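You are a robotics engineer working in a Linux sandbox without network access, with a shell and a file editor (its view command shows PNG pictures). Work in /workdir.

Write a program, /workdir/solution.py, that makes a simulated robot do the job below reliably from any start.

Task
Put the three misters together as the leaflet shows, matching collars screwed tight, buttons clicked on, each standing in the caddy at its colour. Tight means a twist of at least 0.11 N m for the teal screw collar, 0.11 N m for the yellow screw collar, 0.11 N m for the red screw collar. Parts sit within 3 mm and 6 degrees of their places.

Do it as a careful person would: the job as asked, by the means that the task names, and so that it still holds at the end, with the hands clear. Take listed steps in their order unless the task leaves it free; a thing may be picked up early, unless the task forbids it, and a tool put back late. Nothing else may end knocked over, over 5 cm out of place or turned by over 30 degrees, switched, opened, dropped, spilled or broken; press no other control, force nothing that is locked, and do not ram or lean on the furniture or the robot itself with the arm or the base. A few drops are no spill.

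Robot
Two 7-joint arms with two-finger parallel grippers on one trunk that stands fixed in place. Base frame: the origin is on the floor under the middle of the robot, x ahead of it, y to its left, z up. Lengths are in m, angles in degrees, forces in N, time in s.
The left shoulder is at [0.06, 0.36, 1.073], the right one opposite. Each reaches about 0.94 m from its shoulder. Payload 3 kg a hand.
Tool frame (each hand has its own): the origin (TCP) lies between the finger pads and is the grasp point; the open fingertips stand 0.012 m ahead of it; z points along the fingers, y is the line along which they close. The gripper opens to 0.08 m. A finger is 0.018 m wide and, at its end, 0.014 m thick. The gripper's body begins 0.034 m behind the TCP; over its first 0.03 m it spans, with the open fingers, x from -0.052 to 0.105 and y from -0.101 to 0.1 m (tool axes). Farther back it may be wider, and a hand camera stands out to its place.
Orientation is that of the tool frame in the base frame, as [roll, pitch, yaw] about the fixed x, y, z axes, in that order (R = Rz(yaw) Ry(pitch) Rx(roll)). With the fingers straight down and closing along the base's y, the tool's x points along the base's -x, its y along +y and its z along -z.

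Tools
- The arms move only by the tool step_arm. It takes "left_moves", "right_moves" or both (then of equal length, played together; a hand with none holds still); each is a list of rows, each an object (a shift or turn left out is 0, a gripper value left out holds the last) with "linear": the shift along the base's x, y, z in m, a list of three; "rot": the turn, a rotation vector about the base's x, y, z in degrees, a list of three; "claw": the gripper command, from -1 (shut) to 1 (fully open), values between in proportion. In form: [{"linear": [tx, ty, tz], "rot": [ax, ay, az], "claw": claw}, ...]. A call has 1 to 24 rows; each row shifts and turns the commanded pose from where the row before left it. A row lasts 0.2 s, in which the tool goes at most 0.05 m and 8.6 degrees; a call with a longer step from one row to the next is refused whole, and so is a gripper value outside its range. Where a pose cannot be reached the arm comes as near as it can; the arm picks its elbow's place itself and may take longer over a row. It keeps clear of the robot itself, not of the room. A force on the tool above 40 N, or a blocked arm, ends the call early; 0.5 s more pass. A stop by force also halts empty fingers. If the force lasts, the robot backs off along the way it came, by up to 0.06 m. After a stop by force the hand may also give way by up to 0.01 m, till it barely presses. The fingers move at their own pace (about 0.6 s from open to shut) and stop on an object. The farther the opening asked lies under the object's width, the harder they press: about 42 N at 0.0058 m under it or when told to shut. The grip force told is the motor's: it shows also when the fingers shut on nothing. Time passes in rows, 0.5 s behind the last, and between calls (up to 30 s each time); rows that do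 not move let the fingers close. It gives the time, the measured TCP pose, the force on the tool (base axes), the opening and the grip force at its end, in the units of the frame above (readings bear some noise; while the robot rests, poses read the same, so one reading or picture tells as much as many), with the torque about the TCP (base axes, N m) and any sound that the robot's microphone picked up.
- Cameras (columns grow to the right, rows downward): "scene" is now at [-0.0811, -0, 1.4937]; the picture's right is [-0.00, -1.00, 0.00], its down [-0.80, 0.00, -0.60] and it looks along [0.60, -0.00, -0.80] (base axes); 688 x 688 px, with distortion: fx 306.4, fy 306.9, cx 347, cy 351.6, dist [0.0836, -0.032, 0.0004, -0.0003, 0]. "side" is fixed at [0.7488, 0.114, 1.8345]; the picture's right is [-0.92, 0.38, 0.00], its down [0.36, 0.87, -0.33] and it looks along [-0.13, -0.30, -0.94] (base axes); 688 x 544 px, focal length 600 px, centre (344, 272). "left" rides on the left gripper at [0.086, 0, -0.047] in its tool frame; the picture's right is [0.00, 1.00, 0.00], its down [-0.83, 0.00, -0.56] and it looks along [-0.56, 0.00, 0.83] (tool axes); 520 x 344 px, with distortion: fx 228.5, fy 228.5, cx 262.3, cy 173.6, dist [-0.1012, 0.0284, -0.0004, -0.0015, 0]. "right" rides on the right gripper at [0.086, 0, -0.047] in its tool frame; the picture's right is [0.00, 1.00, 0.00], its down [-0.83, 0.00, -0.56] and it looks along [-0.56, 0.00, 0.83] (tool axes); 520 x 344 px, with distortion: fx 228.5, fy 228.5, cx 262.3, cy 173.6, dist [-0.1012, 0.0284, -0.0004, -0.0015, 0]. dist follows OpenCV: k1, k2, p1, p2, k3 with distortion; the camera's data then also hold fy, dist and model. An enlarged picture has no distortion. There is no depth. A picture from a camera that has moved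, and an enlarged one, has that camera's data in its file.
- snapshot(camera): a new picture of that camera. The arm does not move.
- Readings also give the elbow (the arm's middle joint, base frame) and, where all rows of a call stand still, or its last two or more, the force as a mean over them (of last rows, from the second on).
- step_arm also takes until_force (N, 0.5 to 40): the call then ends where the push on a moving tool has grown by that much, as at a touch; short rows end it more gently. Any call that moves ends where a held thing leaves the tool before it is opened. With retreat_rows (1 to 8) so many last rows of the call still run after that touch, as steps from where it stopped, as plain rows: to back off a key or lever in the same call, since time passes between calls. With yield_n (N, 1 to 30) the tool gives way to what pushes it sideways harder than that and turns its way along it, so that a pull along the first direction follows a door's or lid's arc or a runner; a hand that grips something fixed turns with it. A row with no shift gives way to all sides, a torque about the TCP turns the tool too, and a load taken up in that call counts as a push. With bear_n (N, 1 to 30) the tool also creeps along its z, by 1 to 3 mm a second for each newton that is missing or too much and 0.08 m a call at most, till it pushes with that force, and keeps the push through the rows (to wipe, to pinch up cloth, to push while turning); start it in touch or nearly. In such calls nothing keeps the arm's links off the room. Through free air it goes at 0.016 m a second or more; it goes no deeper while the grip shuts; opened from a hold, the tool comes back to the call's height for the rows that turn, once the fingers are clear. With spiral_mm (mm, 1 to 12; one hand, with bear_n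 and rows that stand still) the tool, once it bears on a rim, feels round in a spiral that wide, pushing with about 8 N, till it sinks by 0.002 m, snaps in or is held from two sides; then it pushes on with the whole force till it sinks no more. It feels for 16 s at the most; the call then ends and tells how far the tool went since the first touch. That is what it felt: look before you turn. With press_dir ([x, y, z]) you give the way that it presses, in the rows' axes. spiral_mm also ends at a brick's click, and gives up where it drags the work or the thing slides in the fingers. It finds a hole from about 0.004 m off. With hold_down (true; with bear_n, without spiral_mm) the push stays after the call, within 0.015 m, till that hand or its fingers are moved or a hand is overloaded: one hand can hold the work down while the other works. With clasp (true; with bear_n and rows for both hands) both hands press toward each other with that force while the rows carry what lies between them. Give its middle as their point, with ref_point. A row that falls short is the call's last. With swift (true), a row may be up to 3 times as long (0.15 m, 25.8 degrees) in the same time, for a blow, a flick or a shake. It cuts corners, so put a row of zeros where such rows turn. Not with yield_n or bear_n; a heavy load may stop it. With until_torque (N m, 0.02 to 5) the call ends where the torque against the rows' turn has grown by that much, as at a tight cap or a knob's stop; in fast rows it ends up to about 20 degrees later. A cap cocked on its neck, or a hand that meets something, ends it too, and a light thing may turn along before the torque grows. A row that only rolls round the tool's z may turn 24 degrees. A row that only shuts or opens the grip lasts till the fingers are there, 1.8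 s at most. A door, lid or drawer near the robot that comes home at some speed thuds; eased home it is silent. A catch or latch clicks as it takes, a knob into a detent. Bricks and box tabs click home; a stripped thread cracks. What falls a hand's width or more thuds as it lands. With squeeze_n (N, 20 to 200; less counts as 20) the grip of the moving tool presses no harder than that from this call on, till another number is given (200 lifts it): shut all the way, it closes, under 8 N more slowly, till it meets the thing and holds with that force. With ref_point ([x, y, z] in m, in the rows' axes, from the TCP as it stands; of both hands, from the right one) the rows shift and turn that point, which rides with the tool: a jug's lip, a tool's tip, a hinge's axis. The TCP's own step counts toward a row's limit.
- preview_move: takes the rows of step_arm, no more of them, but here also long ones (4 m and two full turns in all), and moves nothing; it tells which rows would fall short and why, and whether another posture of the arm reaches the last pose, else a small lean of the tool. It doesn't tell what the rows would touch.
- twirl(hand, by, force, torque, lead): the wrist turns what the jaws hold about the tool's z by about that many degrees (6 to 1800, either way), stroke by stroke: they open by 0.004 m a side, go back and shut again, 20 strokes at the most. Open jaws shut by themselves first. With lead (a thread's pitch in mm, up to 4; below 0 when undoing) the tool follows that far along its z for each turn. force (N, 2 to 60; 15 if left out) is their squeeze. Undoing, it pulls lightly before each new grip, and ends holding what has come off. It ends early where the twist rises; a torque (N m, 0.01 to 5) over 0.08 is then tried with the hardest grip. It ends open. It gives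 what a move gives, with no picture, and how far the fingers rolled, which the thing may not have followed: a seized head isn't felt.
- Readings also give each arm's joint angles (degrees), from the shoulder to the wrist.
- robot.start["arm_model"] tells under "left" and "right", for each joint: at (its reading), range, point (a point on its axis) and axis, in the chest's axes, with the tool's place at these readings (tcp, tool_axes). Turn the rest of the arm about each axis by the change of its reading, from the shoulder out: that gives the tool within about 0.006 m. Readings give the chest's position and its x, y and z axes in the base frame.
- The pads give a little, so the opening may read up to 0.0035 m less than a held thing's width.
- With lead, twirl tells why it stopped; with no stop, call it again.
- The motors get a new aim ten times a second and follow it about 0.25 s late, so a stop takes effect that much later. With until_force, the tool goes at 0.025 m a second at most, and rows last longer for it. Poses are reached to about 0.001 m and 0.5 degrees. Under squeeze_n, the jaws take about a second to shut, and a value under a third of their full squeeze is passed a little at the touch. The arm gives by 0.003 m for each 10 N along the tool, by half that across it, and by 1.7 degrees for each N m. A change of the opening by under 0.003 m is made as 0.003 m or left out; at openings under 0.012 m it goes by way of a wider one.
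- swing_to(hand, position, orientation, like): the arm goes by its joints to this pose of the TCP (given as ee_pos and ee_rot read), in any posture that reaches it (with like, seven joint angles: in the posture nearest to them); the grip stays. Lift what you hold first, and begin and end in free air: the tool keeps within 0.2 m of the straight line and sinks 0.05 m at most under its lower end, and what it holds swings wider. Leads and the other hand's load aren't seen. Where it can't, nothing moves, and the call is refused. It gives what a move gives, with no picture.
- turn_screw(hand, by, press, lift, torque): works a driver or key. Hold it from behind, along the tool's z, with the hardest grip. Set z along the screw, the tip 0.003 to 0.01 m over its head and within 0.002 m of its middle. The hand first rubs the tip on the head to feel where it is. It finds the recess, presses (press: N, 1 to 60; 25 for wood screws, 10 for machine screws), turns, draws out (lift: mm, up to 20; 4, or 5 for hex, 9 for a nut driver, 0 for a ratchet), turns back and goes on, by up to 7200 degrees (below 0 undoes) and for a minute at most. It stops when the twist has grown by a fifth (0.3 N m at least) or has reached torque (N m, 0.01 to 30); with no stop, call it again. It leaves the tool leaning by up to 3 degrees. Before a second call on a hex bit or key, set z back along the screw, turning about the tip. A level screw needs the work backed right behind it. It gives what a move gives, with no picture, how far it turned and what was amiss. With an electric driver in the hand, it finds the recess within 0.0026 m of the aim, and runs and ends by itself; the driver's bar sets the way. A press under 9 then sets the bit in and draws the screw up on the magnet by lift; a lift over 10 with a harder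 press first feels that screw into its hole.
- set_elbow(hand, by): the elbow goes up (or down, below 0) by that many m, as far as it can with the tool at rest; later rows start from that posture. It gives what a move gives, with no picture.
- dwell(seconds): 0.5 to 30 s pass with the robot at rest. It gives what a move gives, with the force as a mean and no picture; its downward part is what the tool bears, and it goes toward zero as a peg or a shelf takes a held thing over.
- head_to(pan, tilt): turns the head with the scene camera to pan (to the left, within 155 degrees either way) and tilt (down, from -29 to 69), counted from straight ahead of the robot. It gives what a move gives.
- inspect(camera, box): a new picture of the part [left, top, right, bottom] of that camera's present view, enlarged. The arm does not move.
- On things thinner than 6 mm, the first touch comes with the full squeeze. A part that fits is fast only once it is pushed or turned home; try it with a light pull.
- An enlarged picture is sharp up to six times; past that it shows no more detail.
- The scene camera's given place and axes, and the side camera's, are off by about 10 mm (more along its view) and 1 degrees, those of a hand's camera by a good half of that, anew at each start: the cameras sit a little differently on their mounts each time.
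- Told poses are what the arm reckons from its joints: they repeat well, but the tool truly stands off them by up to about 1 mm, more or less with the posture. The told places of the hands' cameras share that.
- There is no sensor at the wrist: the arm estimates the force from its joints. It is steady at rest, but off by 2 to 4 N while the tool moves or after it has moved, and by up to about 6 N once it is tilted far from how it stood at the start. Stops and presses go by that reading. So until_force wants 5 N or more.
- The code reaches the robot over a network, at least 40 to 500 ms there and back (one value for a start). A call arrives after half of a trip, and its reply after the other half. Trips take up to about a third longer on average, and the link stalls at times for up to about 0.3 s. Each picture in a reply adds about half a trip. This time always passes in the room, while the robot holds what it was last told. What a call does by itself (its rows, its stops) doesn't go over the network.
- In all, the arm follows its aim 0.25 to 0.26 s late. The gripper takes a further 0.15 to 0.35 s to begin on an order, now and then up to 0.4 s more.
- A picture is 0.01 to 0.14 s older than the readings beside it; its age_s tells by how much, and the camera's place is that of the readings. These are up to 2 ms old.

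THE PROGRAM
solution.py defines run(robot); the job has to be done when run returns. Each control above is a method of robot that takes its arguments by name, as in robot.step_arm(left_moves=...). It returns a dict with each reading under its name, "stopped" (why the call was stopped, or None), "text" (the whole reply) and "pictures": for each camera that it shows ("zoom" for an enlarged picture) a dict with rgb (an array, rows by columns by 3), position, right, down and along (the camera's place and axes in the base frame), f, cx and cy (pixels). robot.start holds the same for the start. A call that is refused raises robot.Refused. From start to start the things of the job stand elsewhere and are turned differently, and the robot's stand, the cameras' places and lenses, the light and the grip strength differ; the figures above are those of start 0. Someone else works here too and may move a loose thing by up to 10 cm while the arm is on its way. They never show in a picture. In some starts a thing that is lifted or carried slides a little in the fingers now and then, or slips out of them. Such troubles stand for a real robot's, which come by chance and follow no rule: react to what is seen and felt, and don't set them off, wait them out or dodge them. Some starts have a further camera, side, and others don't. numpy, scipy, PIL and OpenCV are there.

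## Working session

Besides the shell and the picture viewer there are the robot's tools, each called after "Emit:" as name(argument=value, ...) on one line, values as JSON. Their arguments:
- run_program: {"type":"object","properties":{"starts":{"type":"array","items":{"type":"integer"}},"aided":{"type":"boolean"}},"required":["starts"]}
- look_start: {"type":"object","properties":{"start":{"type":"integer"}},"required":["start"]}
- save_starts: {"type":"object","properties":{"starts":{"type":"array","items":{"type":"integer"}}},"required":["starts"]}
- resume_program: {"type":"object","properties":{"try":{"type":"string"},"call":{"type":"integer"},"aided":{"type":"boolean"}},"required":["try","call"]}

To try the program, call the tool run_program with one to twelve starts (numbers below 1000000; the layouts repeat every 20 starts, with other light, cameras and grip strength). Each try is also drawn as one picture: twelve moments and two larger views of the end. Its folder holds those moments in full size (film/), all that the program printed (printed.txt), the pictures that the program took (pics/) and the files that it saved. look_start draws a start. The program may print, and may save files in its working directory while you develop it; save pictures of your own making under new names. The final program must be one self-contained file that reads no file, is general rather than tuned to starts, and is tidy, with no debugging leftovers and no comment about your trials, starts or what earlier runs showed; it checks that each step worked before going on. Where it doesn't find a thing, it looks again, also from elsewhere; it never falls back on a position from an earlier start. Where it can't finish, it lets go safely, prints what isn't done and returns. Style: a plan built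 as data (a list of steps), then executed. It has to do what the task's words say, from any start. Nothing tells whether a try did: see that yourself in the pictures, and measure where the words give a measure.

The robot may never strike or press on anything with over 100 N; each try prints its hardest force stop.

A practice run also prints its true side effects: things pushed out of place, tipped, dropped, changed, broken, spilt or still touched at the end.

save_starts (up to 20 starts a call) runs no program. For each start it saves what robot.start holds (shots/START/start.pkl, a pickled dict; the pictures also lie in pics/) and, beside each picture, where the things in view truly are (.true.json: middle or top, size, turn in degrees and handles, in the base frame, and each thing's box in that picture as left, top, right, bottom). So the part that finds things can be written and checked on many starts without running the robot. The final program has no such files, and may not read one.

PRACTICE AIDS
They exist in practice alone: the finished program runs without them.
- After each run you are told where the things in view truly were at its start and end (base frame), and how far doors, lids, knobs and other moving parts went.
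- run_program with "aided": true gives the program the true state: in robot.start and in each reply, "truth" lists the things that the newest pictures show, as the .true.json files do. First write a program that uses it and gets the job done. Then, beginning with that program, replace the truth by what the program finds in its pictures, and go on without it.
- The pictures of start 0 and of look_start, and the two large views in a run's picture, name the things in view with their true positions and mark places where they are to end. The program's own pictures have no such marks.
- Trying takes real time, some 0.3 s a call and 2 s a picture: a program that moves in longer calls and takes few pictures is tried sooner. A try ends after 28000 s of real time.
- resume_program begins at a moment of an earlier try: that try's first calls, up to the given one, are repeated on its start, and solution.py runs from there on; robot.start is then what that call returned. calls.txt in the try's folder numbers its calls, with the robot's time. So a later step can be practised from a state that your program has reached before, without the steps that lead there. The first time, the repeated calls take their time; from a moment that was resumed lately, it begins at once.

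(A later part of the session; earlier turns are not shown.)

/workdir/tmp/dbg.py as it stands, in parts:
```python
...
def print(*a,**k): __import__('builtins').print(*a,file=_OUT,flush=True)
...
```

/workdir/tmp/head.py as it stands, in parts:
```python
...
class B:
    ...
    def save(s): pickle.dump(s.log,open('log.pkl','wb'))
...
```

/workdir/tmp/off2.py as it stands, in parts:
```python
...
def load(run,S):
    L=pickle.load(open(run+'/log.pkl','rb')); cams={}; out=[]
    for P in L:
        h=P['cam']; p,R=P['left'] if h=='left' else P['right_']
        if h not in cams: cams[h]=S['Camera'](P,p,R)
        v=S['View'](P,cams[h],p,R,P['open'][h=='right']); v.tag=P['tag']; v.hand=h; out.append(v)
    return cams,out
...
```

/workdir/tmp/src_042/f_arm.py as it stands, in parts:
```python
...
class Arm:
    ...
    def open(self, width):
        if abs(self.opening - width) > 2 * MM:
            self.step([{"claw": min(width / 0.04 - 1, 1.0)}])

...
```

Emit:
run_program(starts=[1024,1025,1026,1027,1028,1029,1030,1031,1032,1033,1034,1035], aided=false)

```text
start 1024: the program ran to its end; ended at 1264 s after 909 calls; force stops 0; side effects: none; picture: runs/042_start1024/film.png
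truly, at the start (base frame, m): wooden caddy middle [0.654, 0.12, 0.816], turned -36.0 degrees; teal mister bottle middle [0.679, -0.059, 0.849], turned -48.0 degrees; spray pump middle [0.491, 0.173, 0.867], turned -45.0 degrees; yellow mister bottle middle [0.791, 0.009, 0.849], turned 164.0 degrees; spray pump middle [0.523, 0.205, 0.867], turned -45.0 degrees; red mister bottle middle [0.644, -0.12, 0.849], turned 159.0 degrees; spray pump middle [0.555, 0.237, 0.867], turned -45.0 degrees; teal screw collar middle [0.719, -0.129, 0.808], turned -120.0 degrees; spray button middle [0.439, 0.09, 0.807], turned 131.0 degrees; yellow screw collar middle [0.689, -0.197, 0.808], turned 64.0 degrees; spray button middle [0.564, 0.055, 0.807], turned -106.0 degrees; red screw collar middle [0.885, -0.063, 0.808], turned -32.0 degrees; spray button middle [0.582, -0.016, 0.807], turned -162.0 degrees; pail's wire loop middle [0.68, 0.387, 0.898], turned to -0.0 degrees (shut 0.0, open 85.0); drying stand middle [0.523, 0.205, 0.85], turned 45.0 degrees; wide wash brush middle [0.708, 0.502, 0.901], turned -55.0 degrees
truly, at the end (base frame, m): wooden caddy middle [0.654, 0.12, 0.816], turned -36.0 degrees; teal mister bottle middle [0.606, 0.165, 0.857], turned -114.0 degrees; spray pump middle [0.606, 0.165, 0.874], turned -114.0 degrees; yellow mister bottle middle [0.659, 0.127, 0.857], turned 64.0 degrees; spray pump middle [0.659, 0.128, 0.874], turned -132.0 degrees; red mister bottle middle [0.712, 0.089, 0.857], turned 90.0 degrees; spray pump middle [0.712, 0.089, 0.874], turned -140.0 degrees; teal screw collar middle [0.606, 0.165, 0.903], turned 14.0 degrees; spray button middle [0.712, 0.089, 0.931], turned 24.0 degrees; yellow screw collar middle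 [0.659, 0.127, 0.903], turned 159.0 degrees; spray button middle [0.659, 0.128, 0.931], turned -87.0 degrees; red screw collar middle [0.712, 0.089, 0.903], turned -54.0 degrees; spray button middle [0.606, 0.165, 0.931], turned -145.0 degrees
truly, parts that move: pail's wire loop turns from 0 (shut) to 85 (open) degrees: -0 at the start, -0 to -0 on the way, -0 at the end
start the red collar on its thread: the red mister's collar is not where it was seen
All three misters are put together and stand in the caddy.

start 1025: the program ran to its end; ended at 1155 s after 813 calls; force stops 0; side effects: none; picture: runs/042_start1025/film.png
truly, at the start (base frame, m): wooden caddy middle [0.644, 0.025, 0.816], turned -50.0 degrees; teal mister bottle middle [0.724, -0.111, 0.849], turned -87.0 degrees; spray pump middle [0.513, 0.109, 0.867], turned -44.0 degrees; yellow mister bottle middle [0.525, -0.009, 0.849], turned 112.0 degrees; spray pump middle [0.544, 0.142, 0.867], turned -44.0 degrees; red mister bottle middle [0.59, -0.068, 0.849], turned -3.0 degrees; spray pump middle [0.575, 0.174, 0.867], turned -44.0 degrees; teal screw collar middle [0.781, -0.072, 0.808], turned -10.0 degrees; spray button middle [0.456, 0.041, 0.807], turned 77.0 degrees; yellow screw collar middle [0.689, -0.243, 0.808], turned -27.0 degrees; spray button middle [0.566, -0.137, 0.807], turned -37.0 degrees; red screw collar middle [0.784, -0.143, 0.808], turned -57.0 degrees; spray button middle [0.635, -0.115, 0.807], turned 28.0 degrees; drying stand middle [0.544, 0.142, 0.85], turned 46.0 degrees; pail's wire loop middle [0.68, 0.316, 0.898], turned to -0.0 degrees (shut 0.0, open 85.0); wide wash brush middle [0.708, 0.431, 0.901], turned -55.0 degrees
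truly, at the end (base frame, m): wooden caddy middle [0.644, 0.025, 0.816], turned -50.0 degrees; teal mister bottle middle [0.609, 0.079, 0.857], turned -83.0 degrees; spray pump middle [0.609, 0.079, 0.874], turned -132.0 degrees; yellow mister bottle middle [0.65, 0.03, 0.857], turned 20.0 degrees; spray pump middle [0.65, 0.03, 0.874], turned -145.0 degrees; red mister bottle middle [0.691, -0.021, 0.857], turned -76.0 degrees; spray pump middle [0.692, -0.02, 0.874], turned -134.0 degrees; teal screw collar middle [0.609, 0.079, 0.903], turned -20.0 degrees; spray button middle [0.692, -0.02, 0.931], turned 90.0 degrees; yellow screw collar middle [0.65, 0.03, 0.903], turned 64.0 degrees; spray button middle [0.609, 0.079, 0.931], turned -23.0 degrees; red screw collar middle [0.691, -0.021, 0.903], turned 59.0 degrees; spray button middle [0.65, 0.03, 0.931], turned 39.0 degrees
truly, parts that move: pail's wire loop turns from 0 (shut) to 85 (open) degrees: -0 at the start, -0 to -0 on the way, -0 at the end
All three misters are put together and stand in the caddy.

start 1026: the program ran to its end; ended at 1110 s after 817 calls; force stops 0; side effects: none; picture: runs/042_start1026/film.png
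truly, at the start (base frame, m): wooden caddy middle [0.589, 0.037, 0.816], turned -39.0 degrees; teal mister bottle middle [0.675, -0.081, 0.849], turned -63.0 degrees; spray pump middle [0.427, 0.103, 0.867], turned -50.0 degrees; yellow mister bottle middle [0.519, -0.083, 0.849], turned -147.0 degrees; spray pump middle [0.462, 0.132, 0.867], turned -50.0 degrees; red mister bottle middle [0.62, -0.146, 0.849], turned 133.0 degrees; spray pump middle [0.496, 0.161, 0.867], turned -50.0 degrees; teal screw collar middle [0.791, -0.126, 0.808], turned 117.0 degrees; spray button middle [0.395, -0.032, 0.807], turned -18.0 degrees; yellow screw collar middle [0.613, -0.225, 0.808], turned -95.0 degrees; spray button middle [0.574, -0.113, 0.807], turned -33.0 degrees; red screw collar middle [0.704, -0.22, 0.808], turned -93.0 degrees; spray button middle [0.709, -0.122, 0.807], turned -151.0 degrees; pail's wire loop middle [0.61, 0.316, 0.898], turned to -0.0 degrees (shut 0.0, open 85.0); drying stand middle [0.462, 0.132, 0.85], turned 40.0 degrees; wide wash brush middle [0.637, 0.431, 0.901], turned -55.0 degrees
truly, at the end (base frame, m): wooden caddy middle [0.589, 0.037, 0.816], turned -39.0 degrees; teal mister bottle middle [0.544, 0.083, 0.857], turned -142.0 degrees; spray pump middle [0.544, 0.084, 0.874], turned -128.0 degrees; yellow mister bottle middle [0.596, 0.043, 0.857], turned 146.0 degrees; spray pump middle [0.595, 0.043, 0.874], turned -124.0 degrees; red mister bottle middle [0.645, 0.002, 0.857], turned 61.0 degrees; spray pump middle [0.646, 0.002, 0.874], turned -145.0 degrees; teal screw collar middle [0.544, 0.083, 0.903], turned -66.0 degrees; spray button middle [0.595, 0.043, 0.931], turned -25.0 degrees; yellow screw collar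 middle [0.596, 0.043, 0.903], turned 7.0 degrees; spray button middle [0.544, 0.084, 0.931], turned -17.0 degrees; red screw collar middle [0.645, 0.002, 0.903], turned 55.0 degrees; spray button middle [0.646, 0.002, 0.931], turned -50.0 degrees
truly, parts that move: pail's wire loop turns from 0 (shut) to 85 (open) degrees: -0 at the start, -0 to -0 on the way, -0 at the end
All three misters are put together and stand in the caddy.

start 1027: the program ran to its end; ended at 1176 s after 823 calls; force stops 0; side effects: none; picture: runs/042_start1027/film.png
truly, at the start (base frame, m): wooden caddy middle [0.558, 0.023, 0.816], turned -56.0 degrees; teal mister bottle middle [0.718, -0.245, 0.849], turned 45.0 degrees; spray pump middle [0.407, 0.087, 0.867], turned -42.0 degrees; yellow mister bottle middle [0.444, -0.095, 0.849], turned 86.0 degrees; spray pump middle [0.437, 0.12, 0.867], turned -42.0 degrees; red mister bottle middle [0.619, -0.137, 0.849], turned 88.0 degrees; spray pump middle [0.468, 0.154, 0.867], turned -42.0 degrees; teal screw collar middle [0.766, -0.182, 0.808], turned -54.0 degrees; spray button middle [0.463, -0.017, 0.807], turned -106.0 degrees; yellow screw collar middle [0.662, -0.285, 0.808], turned -88.0 degrees; spray button middle [0.505, -0.114, 0.807], turned -166.0 degrees; red screw collar middle [0.723, -0.079, 0.808], turned 108.0 degrees; spray button middle [0.593, -0.191, 0.807], turned 12.0 degrees; pail's wire loop middle [0.61, 0.316, 0.898], turned to -0.0 degrees (shut 0.0, open 85.0); wide wash brush middle [0.637, 0.431, 0.901], turned -55.0 degrees; water pail middle [0.673, 0.388, 0.856], turned 135.0 degrees
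truly, at the end (base frame, m): wooden caddy middle [0.559, 0.023, 0.816], turned -56.0 degrees; teal mister bottle middle [0.529, 0.081, 0.857], turned 19.0 degrees; spray pump middle [0.529, 0.08, 0.874], turned -143.0 degrees; yellow mister bottle middle [0.565, 0.027, 0.857], turned 6.0 degrees; spray pump middle [0.565, 0.027, 0.874], turned -150.0 degrees; red mister bottle middle [0.602, -0.025, 0.857], turned 15.0 degrees; spray pump middle [0.602, -0.025, 0.874], turned -149.0 degrees; teal screw collar middle [0.529, 0.081, 0.903], turned 134.0 degrees; spray button middle [0.602, -0.025, 0.931], turned -104.0 degrees; yellow screw collar middle [0.565, 0.027, 0.903], turned 9.0 degrees; spray button middle [0.529, 0.08, 0.931], turned -152.0 degrees; red screw collar middle [0.602, -0.025, 0.903], turned 132.0 degrees; spray button middle [0.565, 0.027, 0.931], turned 33.0 degrees
truly, parts that move: pail's wire loop turns from 0 (shut) to 85 (open) degrees: -0 at the start, -0 to -0 on the way, -0 at the end
All three misters are put together and stand in the caddy.

start 1028: the program ran to its end; ended at 1571 s after 1057 calls; force stops 0; side effects: none; picture: runs/042_start1028/film.png
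truly, at the start (base frame, m): wooden caddy middle [0.732, 0.035, 0.816], turned -37.0 degrees; teal mister bottle middle [0.852, -0.067, 0.849], turned -45.0 degrees; spray pump middle [0.57, 0.102, 0.867], turned -49.0 degrees; yellow mister bottle middle [0.717, -0.102, 0.849], turned 61.0 degrees; spray pump middle [0.604, 0.131, 0.867], turned -49.0 degrees; red mister bottle middle [0.587, -0.026, 0.849], turned -27.0 degrees; spray pump middle [0.638, 0.161, 0.867], turned -49.0 degrees; teal screw collar middle [0.922, -0.103, 0.808], turned -77.0 degrees; spray button middle [0.558, -0.072, 0.807], turned 168.0 degrees; yellow screw collar middle [0.825, -0.124, 0.808], turned 111.0 degrees; spray button middle [0.665, -0.027, 0.807], turned 83.0 degrees; red screw collar middle [0.781, -0.242, 0.808], turned -102.0 degrees; spray button middle [0.754, -0.138, 0.807], turned -128.0 degrees; drying stand middle [0.604, 0.131, 0.85], turned 41.0 degrees; pail's wire loop middle [0.751, 0.316, 0.898], turned to -0.0 degrees (shut 0.0, open 85.0); wide wash brush middle [0.778, 0.431, 0.901], turned -55.0 degrees
truly, at the end (base frame, m): wooden caddy middle [0.732, 0.035, 0.816], turned -37.0 degrees; teal mister bottle middle [0.685, 0.081, 0.857], turned -66.0 degrees; spray pump middle [0.685, 0.081, 0.874], turned -114.0 degrees; yellow mister bottle middle [0.736, 0.041, 0.857], turned -16.0 degrees; spray pump middle [0.736, 0.041, 0.874], turned -131.0 degrees; red mister bottle middle [0.788, 0.002, 0.857], turned -150.0 degrees; spray pump middle [0.788, 0.002, 0.874], turned -123.0 degrees; teal screw collar middle [0.685, 0.081, 0.903], turned -115.0 degrees; spray button middle [0.685, 0.081, 0.931], turned 173.0 degrees; yellow screw collar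 middle [0.736, 0.041, 0.903], turned 65.0 degrees; spray button middle [0.788, 0.002, 0.931], turned 51.0 degrees; red screw collar middle [0.788, 0.002, 0.903], turned 167.0 degrees; spray button middle [0.736, 0.041, 0.931], turned -145.0 degrees
truly, parts that move: pail's wire loop turns from 0 (shut) to 85 (open) degrees: -0 at the start, -0 to -0 on the way, -0 at the end
All three misters are put together and stand in the caddy.

start 1029: the program ran to its end; ended at 1153 s after 803 calls; force stops 0; side effects: none; picture: runs/042_start1029/film.png
truly, at the start (base frame, m): wooden caddy middle [0.57, 0.071, 0.816], turned 29.0 degrees; teal mister bottle middle [0.619, -0.134, 0.849], turned -76.0 degrees; spray pump middle [0.4, 0.084, 0.867], turned -49.0 degrees; yellow mister bottle middle [0.455, -0.042, 0.849], turned 123.0 degrees; spray pump middle [0.434, 0.114, 0.867], turned -49.0 degrees; red mister bottle middle [0.521, -0.165, 0.849], turned -62.0 degrees; spray pump middle [0.468, 0.143, 0.867], turned -49.0 degrees; teal screw collar middle [0.716, -0.023, 0.808], turned 130.0 degrees; spray button middle [0.349, 0.014, 0.807], turned -67.0 degrees; yellow screw collar middle [0.655, -0.067, 0.808], turned -64.0 degrees; spray button middle [0.501, -0.081, 0.807], turned -77.0 degrees; red screw collar middle [0.661, -0.256, 0.808], turned -39.0 degrees; spray button middle [0.551, -0.109, 0.807], turned -19.0 degrees; pail's wire loop middle [0.61, 0.316, 0.898], turned to -0.0 degrees (shut 0.0, open 85.0); wide wash brush middle [0.637, 0.431, 0.901], turned -55.0 degrees; black flat brush middle [0.656, 0.445, 0.902], turned -48.0 degrees
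truly, at the end (base frame, m): wooden caddy middle [0.57, 0.071, 0.816], turned 29.0 degrees; teal mister bottle middle [0.509, 0.045, 0.857], turned -155.0 degrees; spray pump middle [0.509, 0.046, 0.874], turned -131.0 degrees; yellow mister bottle middle [0.567, 0.078, 0.857], turned 60.0 degrees; spray pump middle [0.567, 0.078, 0.874], turned -124.0 degrees; red mister bottle middle [0.623, 0.108, 0.857], turned -115.0 degrees; spray pump middle [0.623, 0.108, 0.874], turned -125.0 degrees; teal screw collar middle [0.509, 0.045, 0.903], turned 177.0 degrees; spray button middle [0.623, 0.108, 0.931], turned -40.0 degrees; yellow screw collar middle [0.567, 0.078, 0.903], turned 1.0 degrees; spray button middle [0.567, 0.078, 0.931], turned -68.0 degrees; red screw collar middle [0.623, 0.108, 0.903], turned 70.0 degrees; spray button middle [0.509, 0.046, 0.931], turned -4.0 degrees
truly, parts that move: pail's wire loop turns from 0 (shut) to 85 (open) degrees: -0 at the start, -0 to -0 on the way, -0 at the end
All three misters are put together and stand in the caddy.

start 1030: the program ran to its end; ended at 1052 s after 785 calls; force stops 0; side effects: none; picture: runs/042_start1030/film.png
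truly, at the start (base frame, m): wooden caddy middle [0.618, 0.019, 0.816], turned 125.0 degrees; teal mister bottle middle [0.53, -0.071, 0.849], turned 139.0 degrees; spray pump middle [0.421, 0.109, 0.867], turned -48.0 degrees; yellow mister bottle middle [0.56, -0.134, 0.849], turned -170.0 degrees; spray pump middle [0.454, 0.139, 0.867], turned -48.0 degrees; red mister bottle middle [0.359, 0.044, 0.849], turned -23.0 degrees; spray pump middle [0.487, 0.17, 0.867], turned -48.0 degrees; teal screw collar middle [0.777, -0.125, 0.808], turned 128.0 degrees; spray button middle [0.457, -0.109, 0.807], turned -19.0 degrees; yellow screw collar middle [0.637, -0.249, 0.808], turned 151.0 degrees; spray button middle [0.656, -0.137, 0.807], turned 124.0 degrees; red screw collar middle [0.617, -0.175, 0.808], turned -31.0 degrees; spray button middle [0.578, -0.2, 0.807], turned 77.0 degrees; pail's wire loop middle [0.61, 0.316, 0.898], turned to -0.0 degrees (shut 0.0, open 85.0); drying stand middle [0.454, 0.139, 0.85], turned 42.0 degrees; wide wash brush middle [0.637, 0.431, 0.901], turned -55.0 degrees
truly, at the end (base frame, m): wooden caddy middle [0.619, 0.019, 0.816], turned 125.0 degrees; teal mister bottle middle [0.648, -0.038, 0.857], turned 59.0 degrees; spray pump middle [0.648, -0.038, 0.874], turned -134.0 degrees; yellow mister bottle middle [0.612, 0.015, 0.857], turned 115.0 degrees; spray pump middle [0.613, 0.015, 0.874], turned -128.0 degrees; red mister bottle middle [0.576, 0.069, 0.857], turned -94.0 degrees; spray pump middle [0.577, 0.069, 0.874], turned -141.0 degrees; teal screw collar middle [0.648, -0.038, 0.903], turned 118.0 degrees; spray button middle [0.613, 0.015, 0.931], turned -17.0 degrees; yellow screw collar middle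 [0.612, 0.015, 0.903], turned -87.0 degrees; spray button middle [0.577, 0.069, 0.931], turned 153.0 degrees; red screw collar middle [0.576, 0.069, 0.903], turned 40.0 degrees; spray button middle [0.648, -0.038, 0.931], turned 89.0 degrees
truly, parts that move: pail's wire loop turns from 0 (shut) to 85 (open) degrees: -0 at the start, -0 to -0 on the way, -0 at the end
All three misters are put together and stand in the caddy.

start 1031: the program ran to its end; ended at 1905 s after 1331 calls; force stops 1, the hardest at 40 N; side effects: ms button1 on the floor; ms red on the floor; ms pump2 on the floor; ms red collar on the floor; picture: runs/042_start1031/film.png
truly, at the start (base frame, m): wooden caddy middle [0.657, 0.098, 0.816], turned -54.0 degrees; teal mister bottle middle [0.73, -0.065, 0.849], turned 179.0 degrees; spray pump middle [0.481, 0.141, 0.867], turned -47.0 degrees; yellow mister bottle middle [0.533, 0.088, 0.849], turned 125.0 degrees; spray pump middle [0.514, 0.172, 0.867], turned -47.0 degrees; red mister bottle middle [0.648, -0.13, 0.849], turned -133.0 degrees; spray pump middle [0.547, 0.203, 0.867], turned -47.0 degrees; teal screw collar middle [0.774, -0.015, 0.808], turned 79.0 degrees; spray button middle [0.64, -0.061, 0.807], turned 98.0 degrees; yellow screw collar middle [0.748, -0.147, 0.808], turned 34.0 degrees; spray button middle [0.619, 0.021, 0.807], turned -89.0 degrees; red screw collar middle [0.827, -0.12, 0.808], turned -27.0 degrees; spray button middle [0.555, -0.025, 0.807], turned -131.0 degrees; pail's wire loop middle [0.68, 0.387, 0.898], turned to -0.0 degrees (shut 0.0, open 85.0); drying stand middle [0.514, 0.172, 0.85], turned 43.0 degrees; wide wash brush middle [0.708, 0.502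, 0.901], turned -55.0 degrees
truly, at the end (base frame, m): wooden caddy middle [0.657, 0.098, 0.816], turned -54.0 degrees; teal mister bottle middle [0.625, 0.155, 0.857], turned 111.0 degrees; spray pump middle [0.625, 0.154, 0.874], turned -117.0 degrees; yellow mister bottle middle [0.663, 0.103, 0.857], turned 50.0 degrees; spray pump middle [0.663, 0.103, 0.874], turned -124.0 degrees; red mister bottle middle [0.409, -0.103, 0.02], turned 129.0 degrees; spray pump middle [0.396, -0.114, 0.019], turned 129.0 degrees; teal screw collar middle [0.625, 0.155, 0.903], turned 46.0 degrees; spray button middle [0.663, 0.103, 0.931], turned 114.0 degrees; yellow screw collar middle [0.663, 0.103, 0.903], turned -166.0 degrees; spray button middle [0.352, -0.149, 0.019], turned -51.0 degrees; red screw collar middle [0.373, -0.132, 0.02], turned -51.0 degrees; spray button middle [0.625, 0.154, 0.931], turned -123.0 degrees
truly, parts that move: pail's wire loop turns from 0 (shut) to 85 (open) degrees: -0 at the start, -0 to -0 on the way, -0 at the end
click a button onto the red mister: the red mister's button does not go home: the red mister does not look as it should
click a button onto the red mister: the red mister's button is not to be seen
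click a button onto the red mister: the red mister's button is not to be seen
click a button onto the red mister: the red mister's button is not to be seen
Not done: click a button onto the red mister

start 1032: the program ran to its end; ended at 1153 s after 848 calls; force stops 0; side effects: none; picture: runs/042_start1032/film.png
truly, at the start (base frame, m): wooden caddy middle [0.527, -0.078, 0.816], turned -59.0 degrees; teal mister bottle middle [0.493, -0.219, 0.849], turned -37.0 degrees; spray pump middle [0.385, -0.004, 0.867], turned -45.0 degrees; yellow mister bottle middle [0.67, -0.177, 0.849], turned 38.0 degrees; spray pump middle [0.417, 0.028, 0.867], turned -45.0 degrees; red mister bottle middle [0.541, -0.284, 0.849], turned -176.0 degrees; spray pump middle [0.449, 0.06, 0.867], turned -45.0 degrees; teal screw collar middle [0.649, -0.245, 0.808], turned -118.0 degrees; spray button middle [0.422, -0.203, 0.807], turned -65.0 degrees; yellow screw collar middle [0.629, -0.343, 0.808], turned 45.0 degrees; spray button middle [0.462, -0.154, 0.807], turned 42.0 degrees; red screw collar middle [0.711, -0.228, 0.808], turned 38.0 degrees; spray button middle [0.465, -0.261, 0.807], turned 106.0 degrees; drying stand middle [0.417, 0.028, 0.85], turned 45.0 degrees; pail's wire loop middle [0.574, 0.21, 0.898], turned to -0.0 degrees (shut 0.0, open 85.0)
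truly, at the end (base frame, m): wooden caddy middle [0.527, -0.077, 0.816], turned -59.0 degrees; teal mister bottle middle [0.501, -0.018, 0.857], turned -103.0 degrees; spray pump middle [0.501, -0.018, 0.874], turned -131.0 degrees; yellow mister bottle middle [0.534, -0.074, 0.857], turned -18.0 degrees; spray pump middle [0.535, -0.074, 0.874], turned -133.0 degrees; red mister bottle middle [0.567, -0.128, 0.857], turned 119.0 degrees; spray pump middle [0.567, -0.129, 0.874], turned -149.0 degrees; teal screw collar middle [0.501, -0.018, 0.903], turned 39.0 degrees; spray button middle [0.501, -0.018, 0.931], turned -50.0 degrees; yellow screw collar middle [0.534, -0.074, 0.903], turned -178.0 degrees; spray button middle [0.567, -0.128, 0.931], turned 70.0 degrees; red screw collar middle [0.567, -0.128, 0.903], turned -154.0 degrees; spray button middle [0.535, -0.074, 0.931], turned 124.0 degrees
truly, parts that move: pail's wire loop turns from 0 (shut) to 85 (open) degrees: -0 at the start, -0 to -0 on the way, -0 at the end
All three misters are put together and stand in the caddy.

start 1033: the program ran to its end; ended at 1209 s after 837 calls; force stops 0; side effects: none; picture: runs/042_start1033/film.png
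truly, at the start (base frame, m): wooden caddy middle [0.541, 0.008, 0.816], turned -62.0 degrees; teal mister bottle middle [0.622, -0.126, 0.849], turned -1.0 degrees; spray pump middle [0.421, 0.103, 0.867], turned -45.0 degrees; yellow mister bottle middle [0.708, -0.07, 0.849], turned -41.0 degrees; spray pump middle [0.453, 0.134, 0.867], turned -45.0 degrees; red mister bottle middle [0.687, -0.312, 0.849], turned 78.0 degrees; spray pump middle [0.484, 0.166, 0.867], turned -45.0 degrees; teal screw collar middle [0.74, -0.122, 0.808], turned -21.0 degrees; spray button middle [0.373, 0.011, 0.807], turned -48.0 degrees; yellow screw collar middle [0.602, -0.213, 0.808], turned -21.0 degrees; spray button middle [0.458, -0.049, 0.807], turned -161.0 degrees; red screw collar middle [0.717, -0.186, 0.808], turned -51.0 degrees; spray button middle [0.522, -0.146, 0.807], turned 99.0 degrees; pail's wire loop middle [0.61, 0.316, 0.898], turned to -0.0 degrees (shut 0.0, open 85.0); drying stand middle [0.453, 0.134, 0.85], turned 45.0 degrees; wide wash brush middle [0.637, 0.431, 0.901], turned -55.0 degrees
truly, at the end (base frame, m): wooden caddy middle [0.541, 0.008, 0.816], turned -62.0 degrees; teal mister bottle middle [0.518, 0.068, 0.857], turned -78.0 degrees; spray pump middle [0.518, 0.068, 0.874], turned -138.0 degrees; yellow mister bottle middle [0.548, 0.011, 0.857], turned -121.0 degrees; spray pump middle [0.549, 0.011, 0.874], turned -137.0 degrees; red mister bottle middle [0.579, -0.047, 0.857], turned 33.0 degrees; spray pump middle [0.578, -0.047, 0.874], turned -136.0 degrees; teal screw collar middle [0.518, 0.068, 0.903], turned 145.0 degrees; spray button middle [0.578, -0.047, 0.931], turned -67.0 degrees; yellow screw collar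 middle [0.548, 0.011, 0.903], turned 67.0 degrees; spray button middle [0.549, 0.011, 0.931], turned -131.0 degrees; red screw collar middle [0.579, -0.047, 0.903], turned 121.0 degrees; spray button middle [0.518, 0.068, 0.931], turned 117.0 degrees
truly, parts that move: pail's wire loop turns from 0 (shut) to 85 (open) degrees: -0 at the start, -0 to -0 on the way, -0 at the end
All three misters are put together and stand in the caddy.

start 1034: the program ran to its end; ended at 1193 s after 893 calls; force stops 0; side effects: none; picture: runs/042_start1034/film.png
truly, at the start (base frame, m): wooden caddy middle [0.678, 0.104, 0.816], turned 71.0 degrees; teal mister bottle middle [0.502, 0.077, 0.849], turned -51.0 degrees; spray pump middle [0.435, 0.192, 0.867], turned -62.0 degrees; yellow mister bottle middle [0.766, 0.025, 0.849], turned 124.0 degrees; spray pump middle [0.475, 0.212, 0.867], turned -62.0 degrees; red mister bottle middle [0.548, -0.039, 0.849], turned 85.0 degrees; spray pump middle [0.515, 0.233, 0.867], turned -62.0 degrees; teal screw collar middle [0.838, -0.022, 0.808], turned -93.0 degrees; spray button middle [0.483, 0.019, 0.807], turned -132.0 degrees; yellow screw collar middle [0.605, -0.069, 0.808], turned 139.0 degrees; spray button middle [0.547, 0.135, 0.807], turned -23.0 degrees; red screw collar middle [0.664, -0.092, 0.808], turned -60.0 degrees; spray button middle [0.729, -0.067, 0.807], turned -163.0 degrees; drying stand middle [0.475, 0.212, 0.85], turned 28.0 degrees; pail's wire loop middle [0.645, 0.422, 0.898], turned to -0.0 degrees (shut 0.0, open 85.0); wide wash brush middle [0.672, 0.538, 0.901], turned -55.0 degrees
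truly, at the end (base frame, m): wooden caddy middle [0.677, 0.104, 0.816], turned 71.0 degrees; teal mister bottle middle [0.649, 0.044, 0.857], turned -121.0 degrees; spray pump middle [0.649, 0.045, 0.874], turned -140.0 degrees; yellow mister bottle middle [0.669, 0.106, 0.857], turned 44.0 degrees; spray pump middle [0.669, 0.107, 0.874], turned -143.0 degrees; red mister bottle middle [0.691, 0.168, 0.857], turned 21.0 degrees; spray pump middle [0.692, 0.168, 0.874], turned -151.0 degrees; teal screw collar middle [0.649, 0.044, 0.903], turned 65.0 degrees; spray button middle [0.649, 0.045, 0.931], turned -121.0 degrees; yellow screw collar middle [0.669, 0.106, 0.903], turned -144.0 degrees; spray button middle [0.692, 0.168, 0.931], turned 135.0 degrees; red screw collar middle [0.691, 0.168, 0.903], turned -17.0 degrees; spray button middle [0.669, 0.107, 0.931], turned 157.0 degrees; pail's wire loop middle [0.645, 0.422, 0.898], turned to -0.0 degrees (shut 0.0, open 85.0)
truly, parts that move: pail's wire loop turns from 0 (shut) to 85 (open) degrees: -0 at the start, -0 to -0 on the way, -0 at the end
All three misters are put together and stand in the caddy.

start 1035: the program ran to its end; ended at 1229 s after 918 calls; force stops 0; side effects: none; picture: runs/042_start1035/film.png
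truly, at the start (base frame, m): wooden caddy middle [0.685, 0.011, 0.816], turned -40.0 degrees; teal mister bottle middle [0.631, -0.104, 0.849], turned -94.0 degrees; spray pump middle [0.517, 0.097, 0.867], turned -31.0 degrees; yellow mister bottle middle [0.537, 0.006, 0.849], turned 142.0 degrees; spray pump middle [0.54, 0.135, 0.867], turned -31.0 degrees; red mister bottle middle [0.433, 0.039, 0.849], turned 114.0 degrees; spray pump middle [0.564, 0.174, 0.867], turned -31.0 degrees; teal screw collar middle [0.82, -0.089, 0.808], turned -40.0 degrees; spray button middle [0.486, -0.015, 0.807], turned 68.0 degrees; yellow screw collar middle [0.654, -0.206, 0.808], turned 50.0 degrees; spray button middle [0.553, -0.053, 0.807], turned 110.0 degrees; red screw collar middle [0.771, -0.244, 0.808], turned -57.0 degrees; spray button middle [0.673, -0.146, 0.807], turned -177.0 degrees; pail's wire loop middle [0.68, 0.316, 0.898], turned to -0.0 degrees (shut 0.0, open 85.0); drying stand middle [0.54, 0.135, 0.85], turned 59.0 degrees; wide wash brush middle [0.708, 0.431, 0.901], turned -55.0 degrees
truly, at the end (base frame, m): wooden caddy middle [0.685, 0.011, 0.816], turned -40.0 degrees; teal mister bottle middle [0.64, 0.06, 0.857], turned -165.0 degrees; spray pump middle [0.639, 0.059, 0.874], turned -134.0 degrees; yellow mister bottle middle [0.689, 0.018, 0.857], turned 68.0 degrees; spray pump middle [0.69, 0.017, 0.874], turned -127.0 degrees; red mister bottle middle [0.74, -0.025, 0.857], turned 10.0 degrees; spray pump middle [0.739, -0.025, 0.874], turned -136.0 degrees; teal screw collar middle [0.64, 0.06, 0.903], turned -83.0 degrees; spray button middle [0.739, -0.025, 0.931], turned 48.0 degrees; yellow screw collar middle [0.689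, 0.018, 0.903], turned 122.0 degrees; spray button middle [0.639, 0.059, 0.931], turned 103.0 degrees; red screw collar middle [0.74, -0.025, 0.903], turned -56.0 degrees; spray button middle [0.69, 0.017, 0.931], turned -166.0 degrees
truly, parts that move: pail's wire loop turns from 0 (shut) to 85 (open) degrees: -0 at the start, -0 to -0 on the way, -0 at the end
click a button onto the teal mister: the teal mister's button is not where it was seen
All three misters are put together and stand in the caddy.
```

```bash
cd /workdir; cmp solution.py tmp/clean_042.py && echo same; ls runs/042_start1031 runs/042_start1031/film; ls runs/042_start1031/pics | wc -l; ls runs/042_start1031/pics | tail -70 | tr '\n' ' '; cat runs/042_start1031/printed.txt; awk '$2>=1050 && $2<=1420' runs/042_start1031/calls.txt | cut -c1-120 | tr '\n' ';'
```

```text
same
runs/042_start1031:
calls.txt
film
film.png
pics
printed.txt
solution.py

runs/042_start1031/film:
00_0s.png
01_57s.png
02_114s.png
03_177s.png
04_275s.png
05_421s.png
06_683s.png
07_845s.png
08_1045s.png
09_1288s.png
10_1585s.png
11_1905s.png
472
756_zoom.json 756_zoom.png 786_zoom.json 786_zoom.png 788_zoom.json 788_zoom.png 804_zoom.json 804_zoom.png 809_zoom.json 809_zoom.png 820_zoom.json 820_zoom.png 822_zoom.json 822_zoom.png 837_zoom.json 837_zoom.png 850_zoom.json 850_zoom.png 852_zoom.json 852_zoom.png 869_zoom.json 869_zoom.png 883_zoom.json 883_zoom.png 885_zoom.json 885_zoom.png 906_zoom.json 906_zoom.png 908_zoom.json 908_zoom.png 911_zoom.json 911_zoom.png 913_zoom.json 913_zoom.png 925_right.json 925_right.png 928_right.json 928_right.png 931_right.json 931_right.png 934_right.json 934_right.png 937_right.json 937_right.png 940_right.json 940_right.png 943_right.json 943_right.png 946_right.json 946_right.png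 950_left.json 950_left.png 953_left.json 953_left.png 956_left.json 956_left.png 959_left.json 959_left.png 963_left.json 963_left.png 967_zoom.json 967_zoom.png 970_zoom.json 970_zoom.png 973_zoom.json 973_zoom.png 976_zoom.json 976_zoom.png 979_zoom.json 979_zoom.png click a button onto the red mister: the red mister's button does not go home: the red mister does not look as it should
click a button onto the red mister: the red mister's button is not to be seen
click a button onto the red mister: the red mister's button is not to be seen
click a button onto the red mister: the red mister's button is not to be seen
Not done: click a button onto the red mister
759 1050.3 s step_arm;760 1051.2 s step_arm;761 1053.6 s step_arm;762 1054.7 s dwell;763 1055.0 s inspect;764 1056.2 s dwell;765 1056.2 s inspect;766 1058.5 s step_arm;767 1059.3 s step_arm;768 1060.1 s step_arm;769 1060.8 s step_arm;770 1061.6 s step_arm;771 1064.3 s step_arm;772 1065.8 s step_arm;773 1067.5 s step_arm;774 1068.7 s step_arm;775 1069.9 s step_arm;776 1071.2 s step_arm;777 1074.4 s step_arm;778 1075.2 s step_arm;779 1076.3 s dwell;780 1076.4 s inspect;781 1078.0 s step_arm;782 1078.7 s step_arm;783 1079.5 s step_arm;784 1080.3 s step_arm;785 1082.6 s step_arm;786 1083.4 s step_arm;787 1084.2 s step_arm;788 1085.4 s step_arm;789 1086.5 s step_arm;790 1087.6 s step_arm;791 1089.8 s step_arm;792 1090.9 s dwell;793 1090.9 s inspect;794 1092.1 s dwell;795 1092.2 s inspect;796 1093.1 s step_arm;797 1095.2 s step_arm;798 1096.0 s step_arm;799 1096.8 s step_arm;800 1097.5 s step_arm;801 1098.3 s step_arm;802 1101.2 s step_arm;803 1102.6 s step_arm;804 1104.3 s step_arm;805 1105.5 s step_arm;806 1106.7 s step_arm;807 1108.1 s step_arm;808 1109.9 s step_arm;809 1110.8 s step_arm;810 1111.9 s dwell;811 1112.0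 s inspect;812 1112.9 s step_arm;813 1115.2 s step_arm;814 1116.0 s step_arm;815 1116.8 s step_arm;816 1117.5 s step_arm;817 1118.3 s step_arm;818 1119.5 s step_arm;819 1120.5 s step_arm;820 1121.5 s step_arm;821 1122.9 s step_arm;822 1124.1 s step_arm;823 1126.3 s step_arm;824 1127.3 s dwell;825 1127.4 s inspect;826 1128.6 s dwell;827 1128.7 s inspect;828 1129.6 s step_arm;829 1130.3 s step_arm;830 1131.1 s step_arm;831 1131.9 s step_arm;832 1134.0 s step_arm;833 1134.8 s step_arm;834 1135.6 s step_arm;835 1136.4 s step_arm;836 1137.2 s step_arm;837 1139.7 s step_arm;838 1141.1 s step_arm;839 1142.1 s step_arm;840 1143.2 s step_arm;841 1144.1 s step_arm;842 1145.1 s step_arm;843 1146.0 s step_arm;844 1147.2 s step_arm;845 1148.0 s step_arm;846 1150.0 s step_arm;847 1151.1 s dwell;848 1151.2 s inspect;849 1152.3 s dwell;850 1152.4 s inspect;851 1154.5 s step_arm;852 1155.6 s dwell;853 1155.7 s inspect;854 1156.8 s dwell;855 1156.9 s inspect;856 1158.8 s step_arm;857 1161.3 s step_arm;858 1163.1 s step_arm;859 1164.3 s step_arm;860 1165.7 s step_arm;861 1166.6 s step_arm;862 1167.6 s step_arm;863 1169.2 s step_arm;864 1173.1 s step_arm;865 1174.2 s dwell;866 1174.3 s snapshot;867 1176.0 s step_arm;868 1177.1 s dwell;869 1177.2 s snapshot;870 1178.6 s step_arm;871 1179.7 s dwell;872 1179.8 s snapshot;873 1181.9 s step_arm;874 1183.0 s dwell;875 1183.1 s snapshot;876 1185.8 s step_arm;877 1186.9 s dwell;878 1187.0 s snapshot;879 1190.6 s step_arm;880 1191.7 s dwell;881 1191.7 s snapshot;882 1194.0 s step_arm;883 1195.0 s dwell;884 1195.1 s snapshot;885 1197.7 s step_arm;886 1198.8 s dwell;887 1198.8 s snapshot;888 1201.9 s step_arm;889 1205.0 s step_arm;890 1206.1 s dwell;891 1206.1 s snapshot;892 1209.1 s step_arm;893 1210.2 s dwell;894 1210.2 s snapshot;895 1212.6 s step_arm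;896 1213.7 s dwell;897 1213.8 s snapshot;898 1218.0 s step_arm;899 1219.1 s dwell;900 1219.2 s snapshot;901 1221.8 s step_arm;902 1222.9 s dwell;903 1223.0 s snapshot;904 1230.6 s set_elbow;905 1232.3 s step_arm;906 1233.3 s dwell;907 1233.4 s inspect;908 1236.3 s step_arm;909 1237.4 s dwell;910 1237.5 s inspect;911 1239.8 s step_arm;912 1240.9 s dwell;913 1240.9 s inspect;914 1244.4 s step_arm;915 1245.4 s dwell;916 1245.5 s inspect;917 1248.0 s step_arm;918 1249.0 s dwell;919 1249.1 s inspect;920 1260.0 s set_elbow;921 1261.5 s step_arm;922 1264.8 s step_arm;923 1265.6 s step_arm;924 1266.3 s step_arm;925 1267.1 s step_arm;926 1269.5 s step_arm;927 1270.7 s step_arm;928 1272.0 s step_arm;929 1272.9 s set_elbow;930 1277.5 s step_arm;931 1278.5 s step_arm;932 1279.7 s step_arm;933 1280.7 s step_arm;934 1281.6 s step_arm;935 1283.2 s step_arm;936 1284.1 s set_elbow;937 1287.8 s step_arm;938 1289.4 s step_arm;939 1290.5 s dwell;940 1290.6 s snapshot;941 1292.4 s step_arm;942 1293.4 s dwell;943 1293.5 s snapshot;944 1295.7 s step_arm;945 1296.9 s dwell;946 1297.0 s snapshot;947 1299.1 s step_arm;948 1300.2 s dwell;949 1300.2 s snapshot;950 1302.4 s step_arm;951 1303.5 s dwell;952 1303.6 s snapshot;953 1307.3 s step_arm;954 1308.4 s dwell;955 1308.6 s snapshot;956 1310.8 s step_arm;957 1311.9 s dwell;958 1312.0 s snapshot;959 1315.0 s step_arm;960 1316.0 s dwell;961 1316.1 s snapshot;962 1319.1 s step_arm;963 1320.7 s step_arm;964 1324.0 s step_arm;965 1325.0 s dwell;966 1325.1 s snapshot;967 1328.1 s step_arm;968 1329.1 s dwell;969 1329.2 s snapshot;970 1331.4 s step_arm;971 1332.5 s dwell;972 1332.6 s snapshot;973 1336.8 s step_arm;974 1337.8 s dwell;975 1337.9 s snapshot;976 1340.3 s step_arm;977 1341.4 s dwell;978 1341.5 s snapshot;979 1351.5 s set_elbow;980 1353.1 s step_arm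;981 1354.2 s dwell;982 1354.2 s inspect;983 1357.1 s step_arm;984 1358.2 s dwell;985 1358.2 s inspect;986 1360.7 s step_arm;987 1361.9 s dwell;988 1362.0 s inspect;989 1365.4 s step_arm;990 1366.5 s dwell;991 1366.6 s inspect;992 1369.2 s step_arm;993 1370.3 s dwell;994 1370.3 s inspect;995 1380.5 s step_arm;996 1381.6 s dwell;997 1381.7 s inspect;998 1384.6 s step_arm;999 1385.7 s dwell;1000 1385.8 s inspect;1001 1388.0 s step_arm;1002 1389.1 s dwell;1003 1389.1 s inspect;1004 1392.6 s step_arm;1005 1393.7 s dwell;1006 1393.7 s inspect;1007 1396.1 s step_arm;1008 1397.2 s dwell;1009 1397.3 s inspect;1010 1402.7 s step_arm;1011 1403.8 s dwell;1012 1403.8 s inspect;1013 1406.7 s step_arm;1014 1407.8 s dwell;1015 1407.8 s inspect;1016 1410.4 s step_arm;1017 1411.4 s dwell;1018 1411.5 s inspect;1019 1412.4 s set_elbow;1020 1415.8 s step_arm;1021 1416.9 s dwell;1022 1417.0 s inspect;1023 1417.9 s set_elbow;
```

View /workdir/runs/042_start1031/film.png

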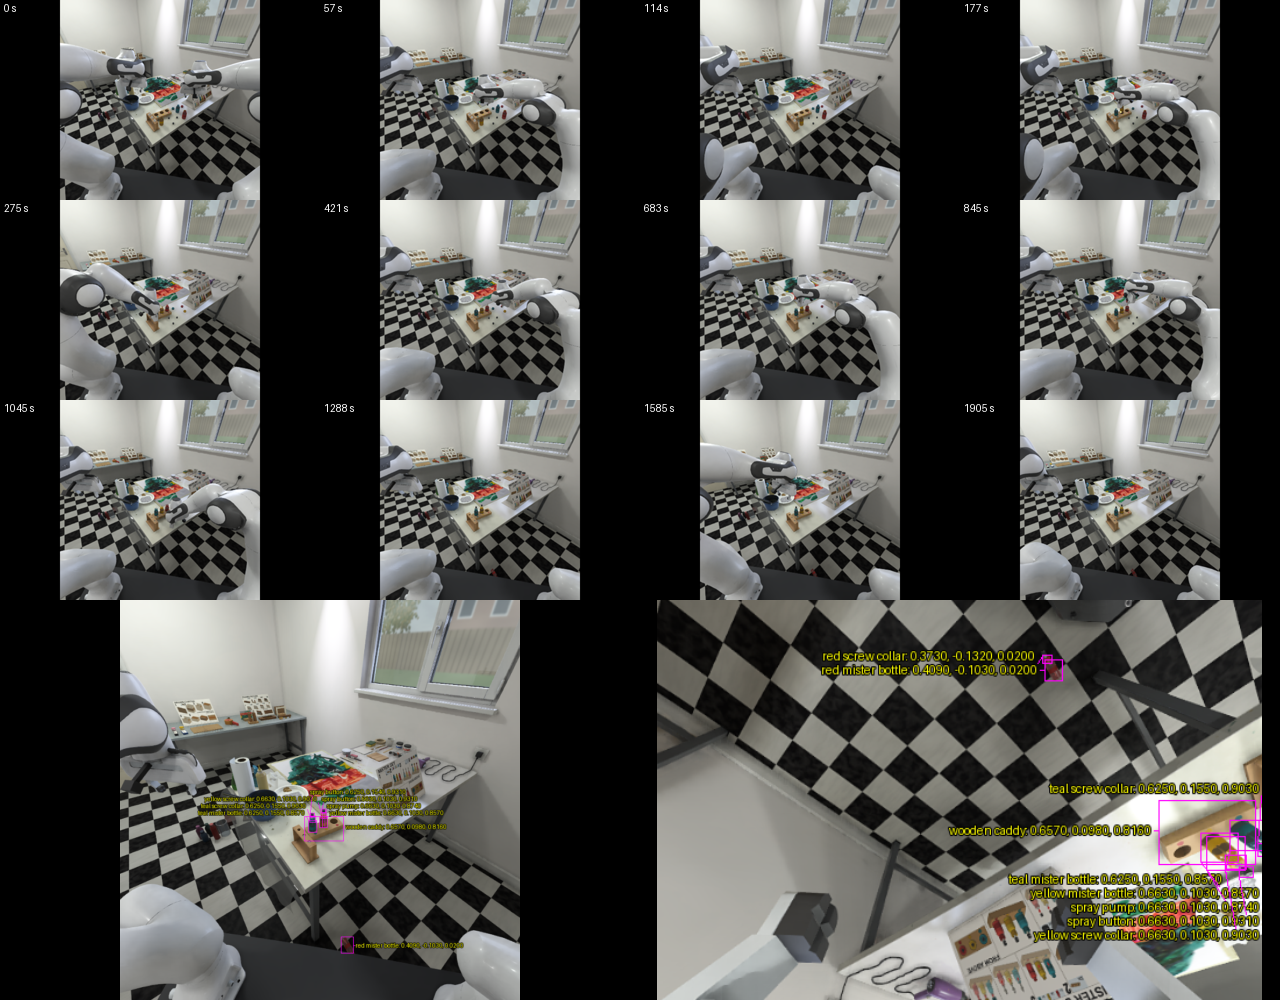

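```bash
cd /workdir; python - <<'E'
import glob,re,json
from PIL import Image,ImageDraw
fs=sorted(glob.glob('runs/042_start1031/pics/*.png'),key=lambda f:int(re.search(r'/(\d+)_',f)[1]))
fs=[f for f in fs if int(re.search(r'/(\d+)_',f)[1])>=850]
print([f.split('/')[-1][:-4] for f in fs[:50]])
sel=fs[2:9]+[f for f in fs if 'zoom' in f][9:14]
W,H=400,265; im=Image.new('RGB',(W*4,H*3))
for i,f in enumerate(sel):
    t=Image.open(f).convert('RGB').resize((W,H)); ImageDraw.Draw(t).text((4,4),f.split('/')[-1],fill=(255,0,255)); im.paste(t,(i%4*W,i//4*H))
    j=json.load(open(f[:-3]+'json')); print(f.split('/')[-1],[round(x,3) for x in j.get('position',[])])
im.save('tmp/a.png')
E
```

```text
[]
```

View /workdir/tmp/a.png

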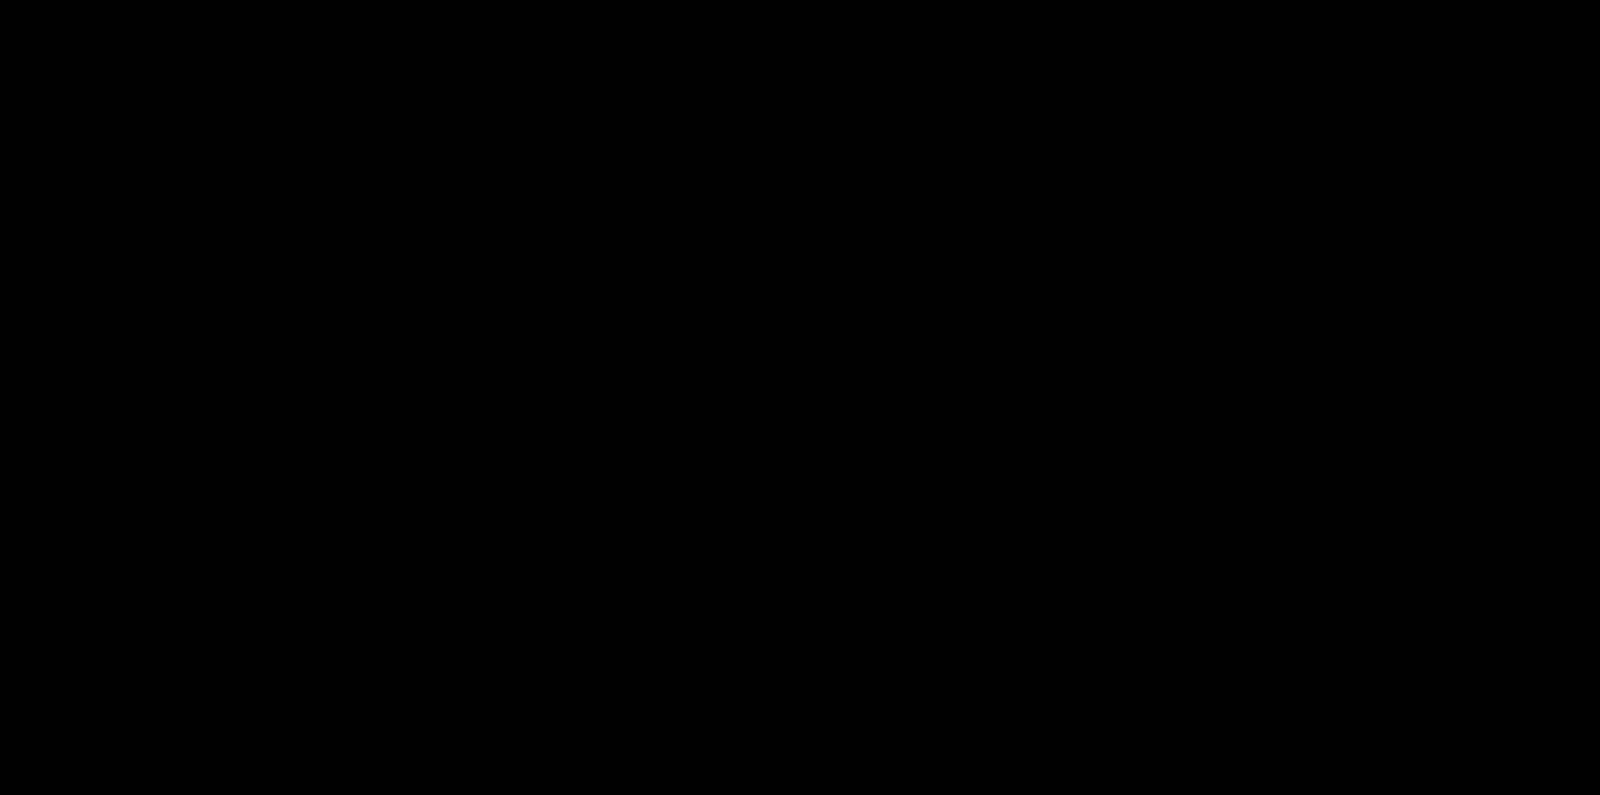

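```bash
cd /workdir; python - <<'E'
import glob,os,json
from PIL import Image,ImageDraw
n=lambda f:int(os.path.basename(f).split('_')[0])
fs=[f for f in sorted(glob.glob('runs/042_start1031/pics/*.png'),key=n) if n(f)>=850]
print([os.path.basename(f)[:-4] for f in fs[:50]])
sel=[f for f in fs if 'zoom' in f][:16]
W,H=380,251; im=Image.new('RGB',(W*4,H*4))
for i,f in enumerate(sel):
    t=Image.open(f).convert('RGB').resize((W,H)); ImageDraw.Draw(t).text((4,4),os.path.basename(f),fill=(255,0,255)); im.paste(t,(i%4*W,i//4*H))
    j=json.load(open(f[:-3]+'json')); print(os.path.basename(f),[round(x,3) for x in j.get('position',[])])
im.save('tmp/a.png')
E
```

```text
['850_zoom', '852_zoom', '869_zoom', '883_zoom', '885_zoom', '906_zoom', '908_zoom', '911_zoom', '913_zoom', '925_right', '928_right', '931_right', '934_right', '937_right', '940_right', '943_right', '946_right', '950_left', '953_left', '956_left', '959_left', '963_left', '967_zoom', '970_zoom', '973_zoom', '976_zoom', '979_zoom', '1001_right', '1004_right', '1007_right', '1010_right', '1013_right', '1016_right', '1019_right', '1022_right', '1027_left', '1030_left', '1033_left', '1036_left', '1039_left', '1043_zoom', '1047_zoom', '1050_zoom', '1053_zoom', '1056_zoom', '1059_zoom', '1062_zoom', '1065_zoom', '1068_zoom', '1071_zoom']
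850_zoom.png [0.653, 0.018, 1.014]
852_zoom.png [0.653, 0.018, 1.014]
869_zoom.png [0.577, -0.053, 0.908]
883_zoom.png [0.685, -0.034, 1.014]
885_zoom.png [0.685, -0.034, 1.014]
906_zoom.png [0.626, 0.011, 1.014]
908_zoom.png [0.626, 0.011, 1.014]
911_zoom.png [0.684, -0.034, 1.011]
913_zoom.png [0.684, -0.034, 1.011]
967_zoom.png [0.433, 0.26, 1.2]
970_zoom.png [0.628, 0.211, 1.191]
973_zoom.png [0.606, 0.128, 1.197]
976_zoom.png [0.513, 0.019, 1.19]
979_zoom.png [0.491, 0.07, 1.235]
1043_zoom.png [0.431, 0.257, 1.2]
1047_zoom.png [0.629, 0.212, 1.19]
```

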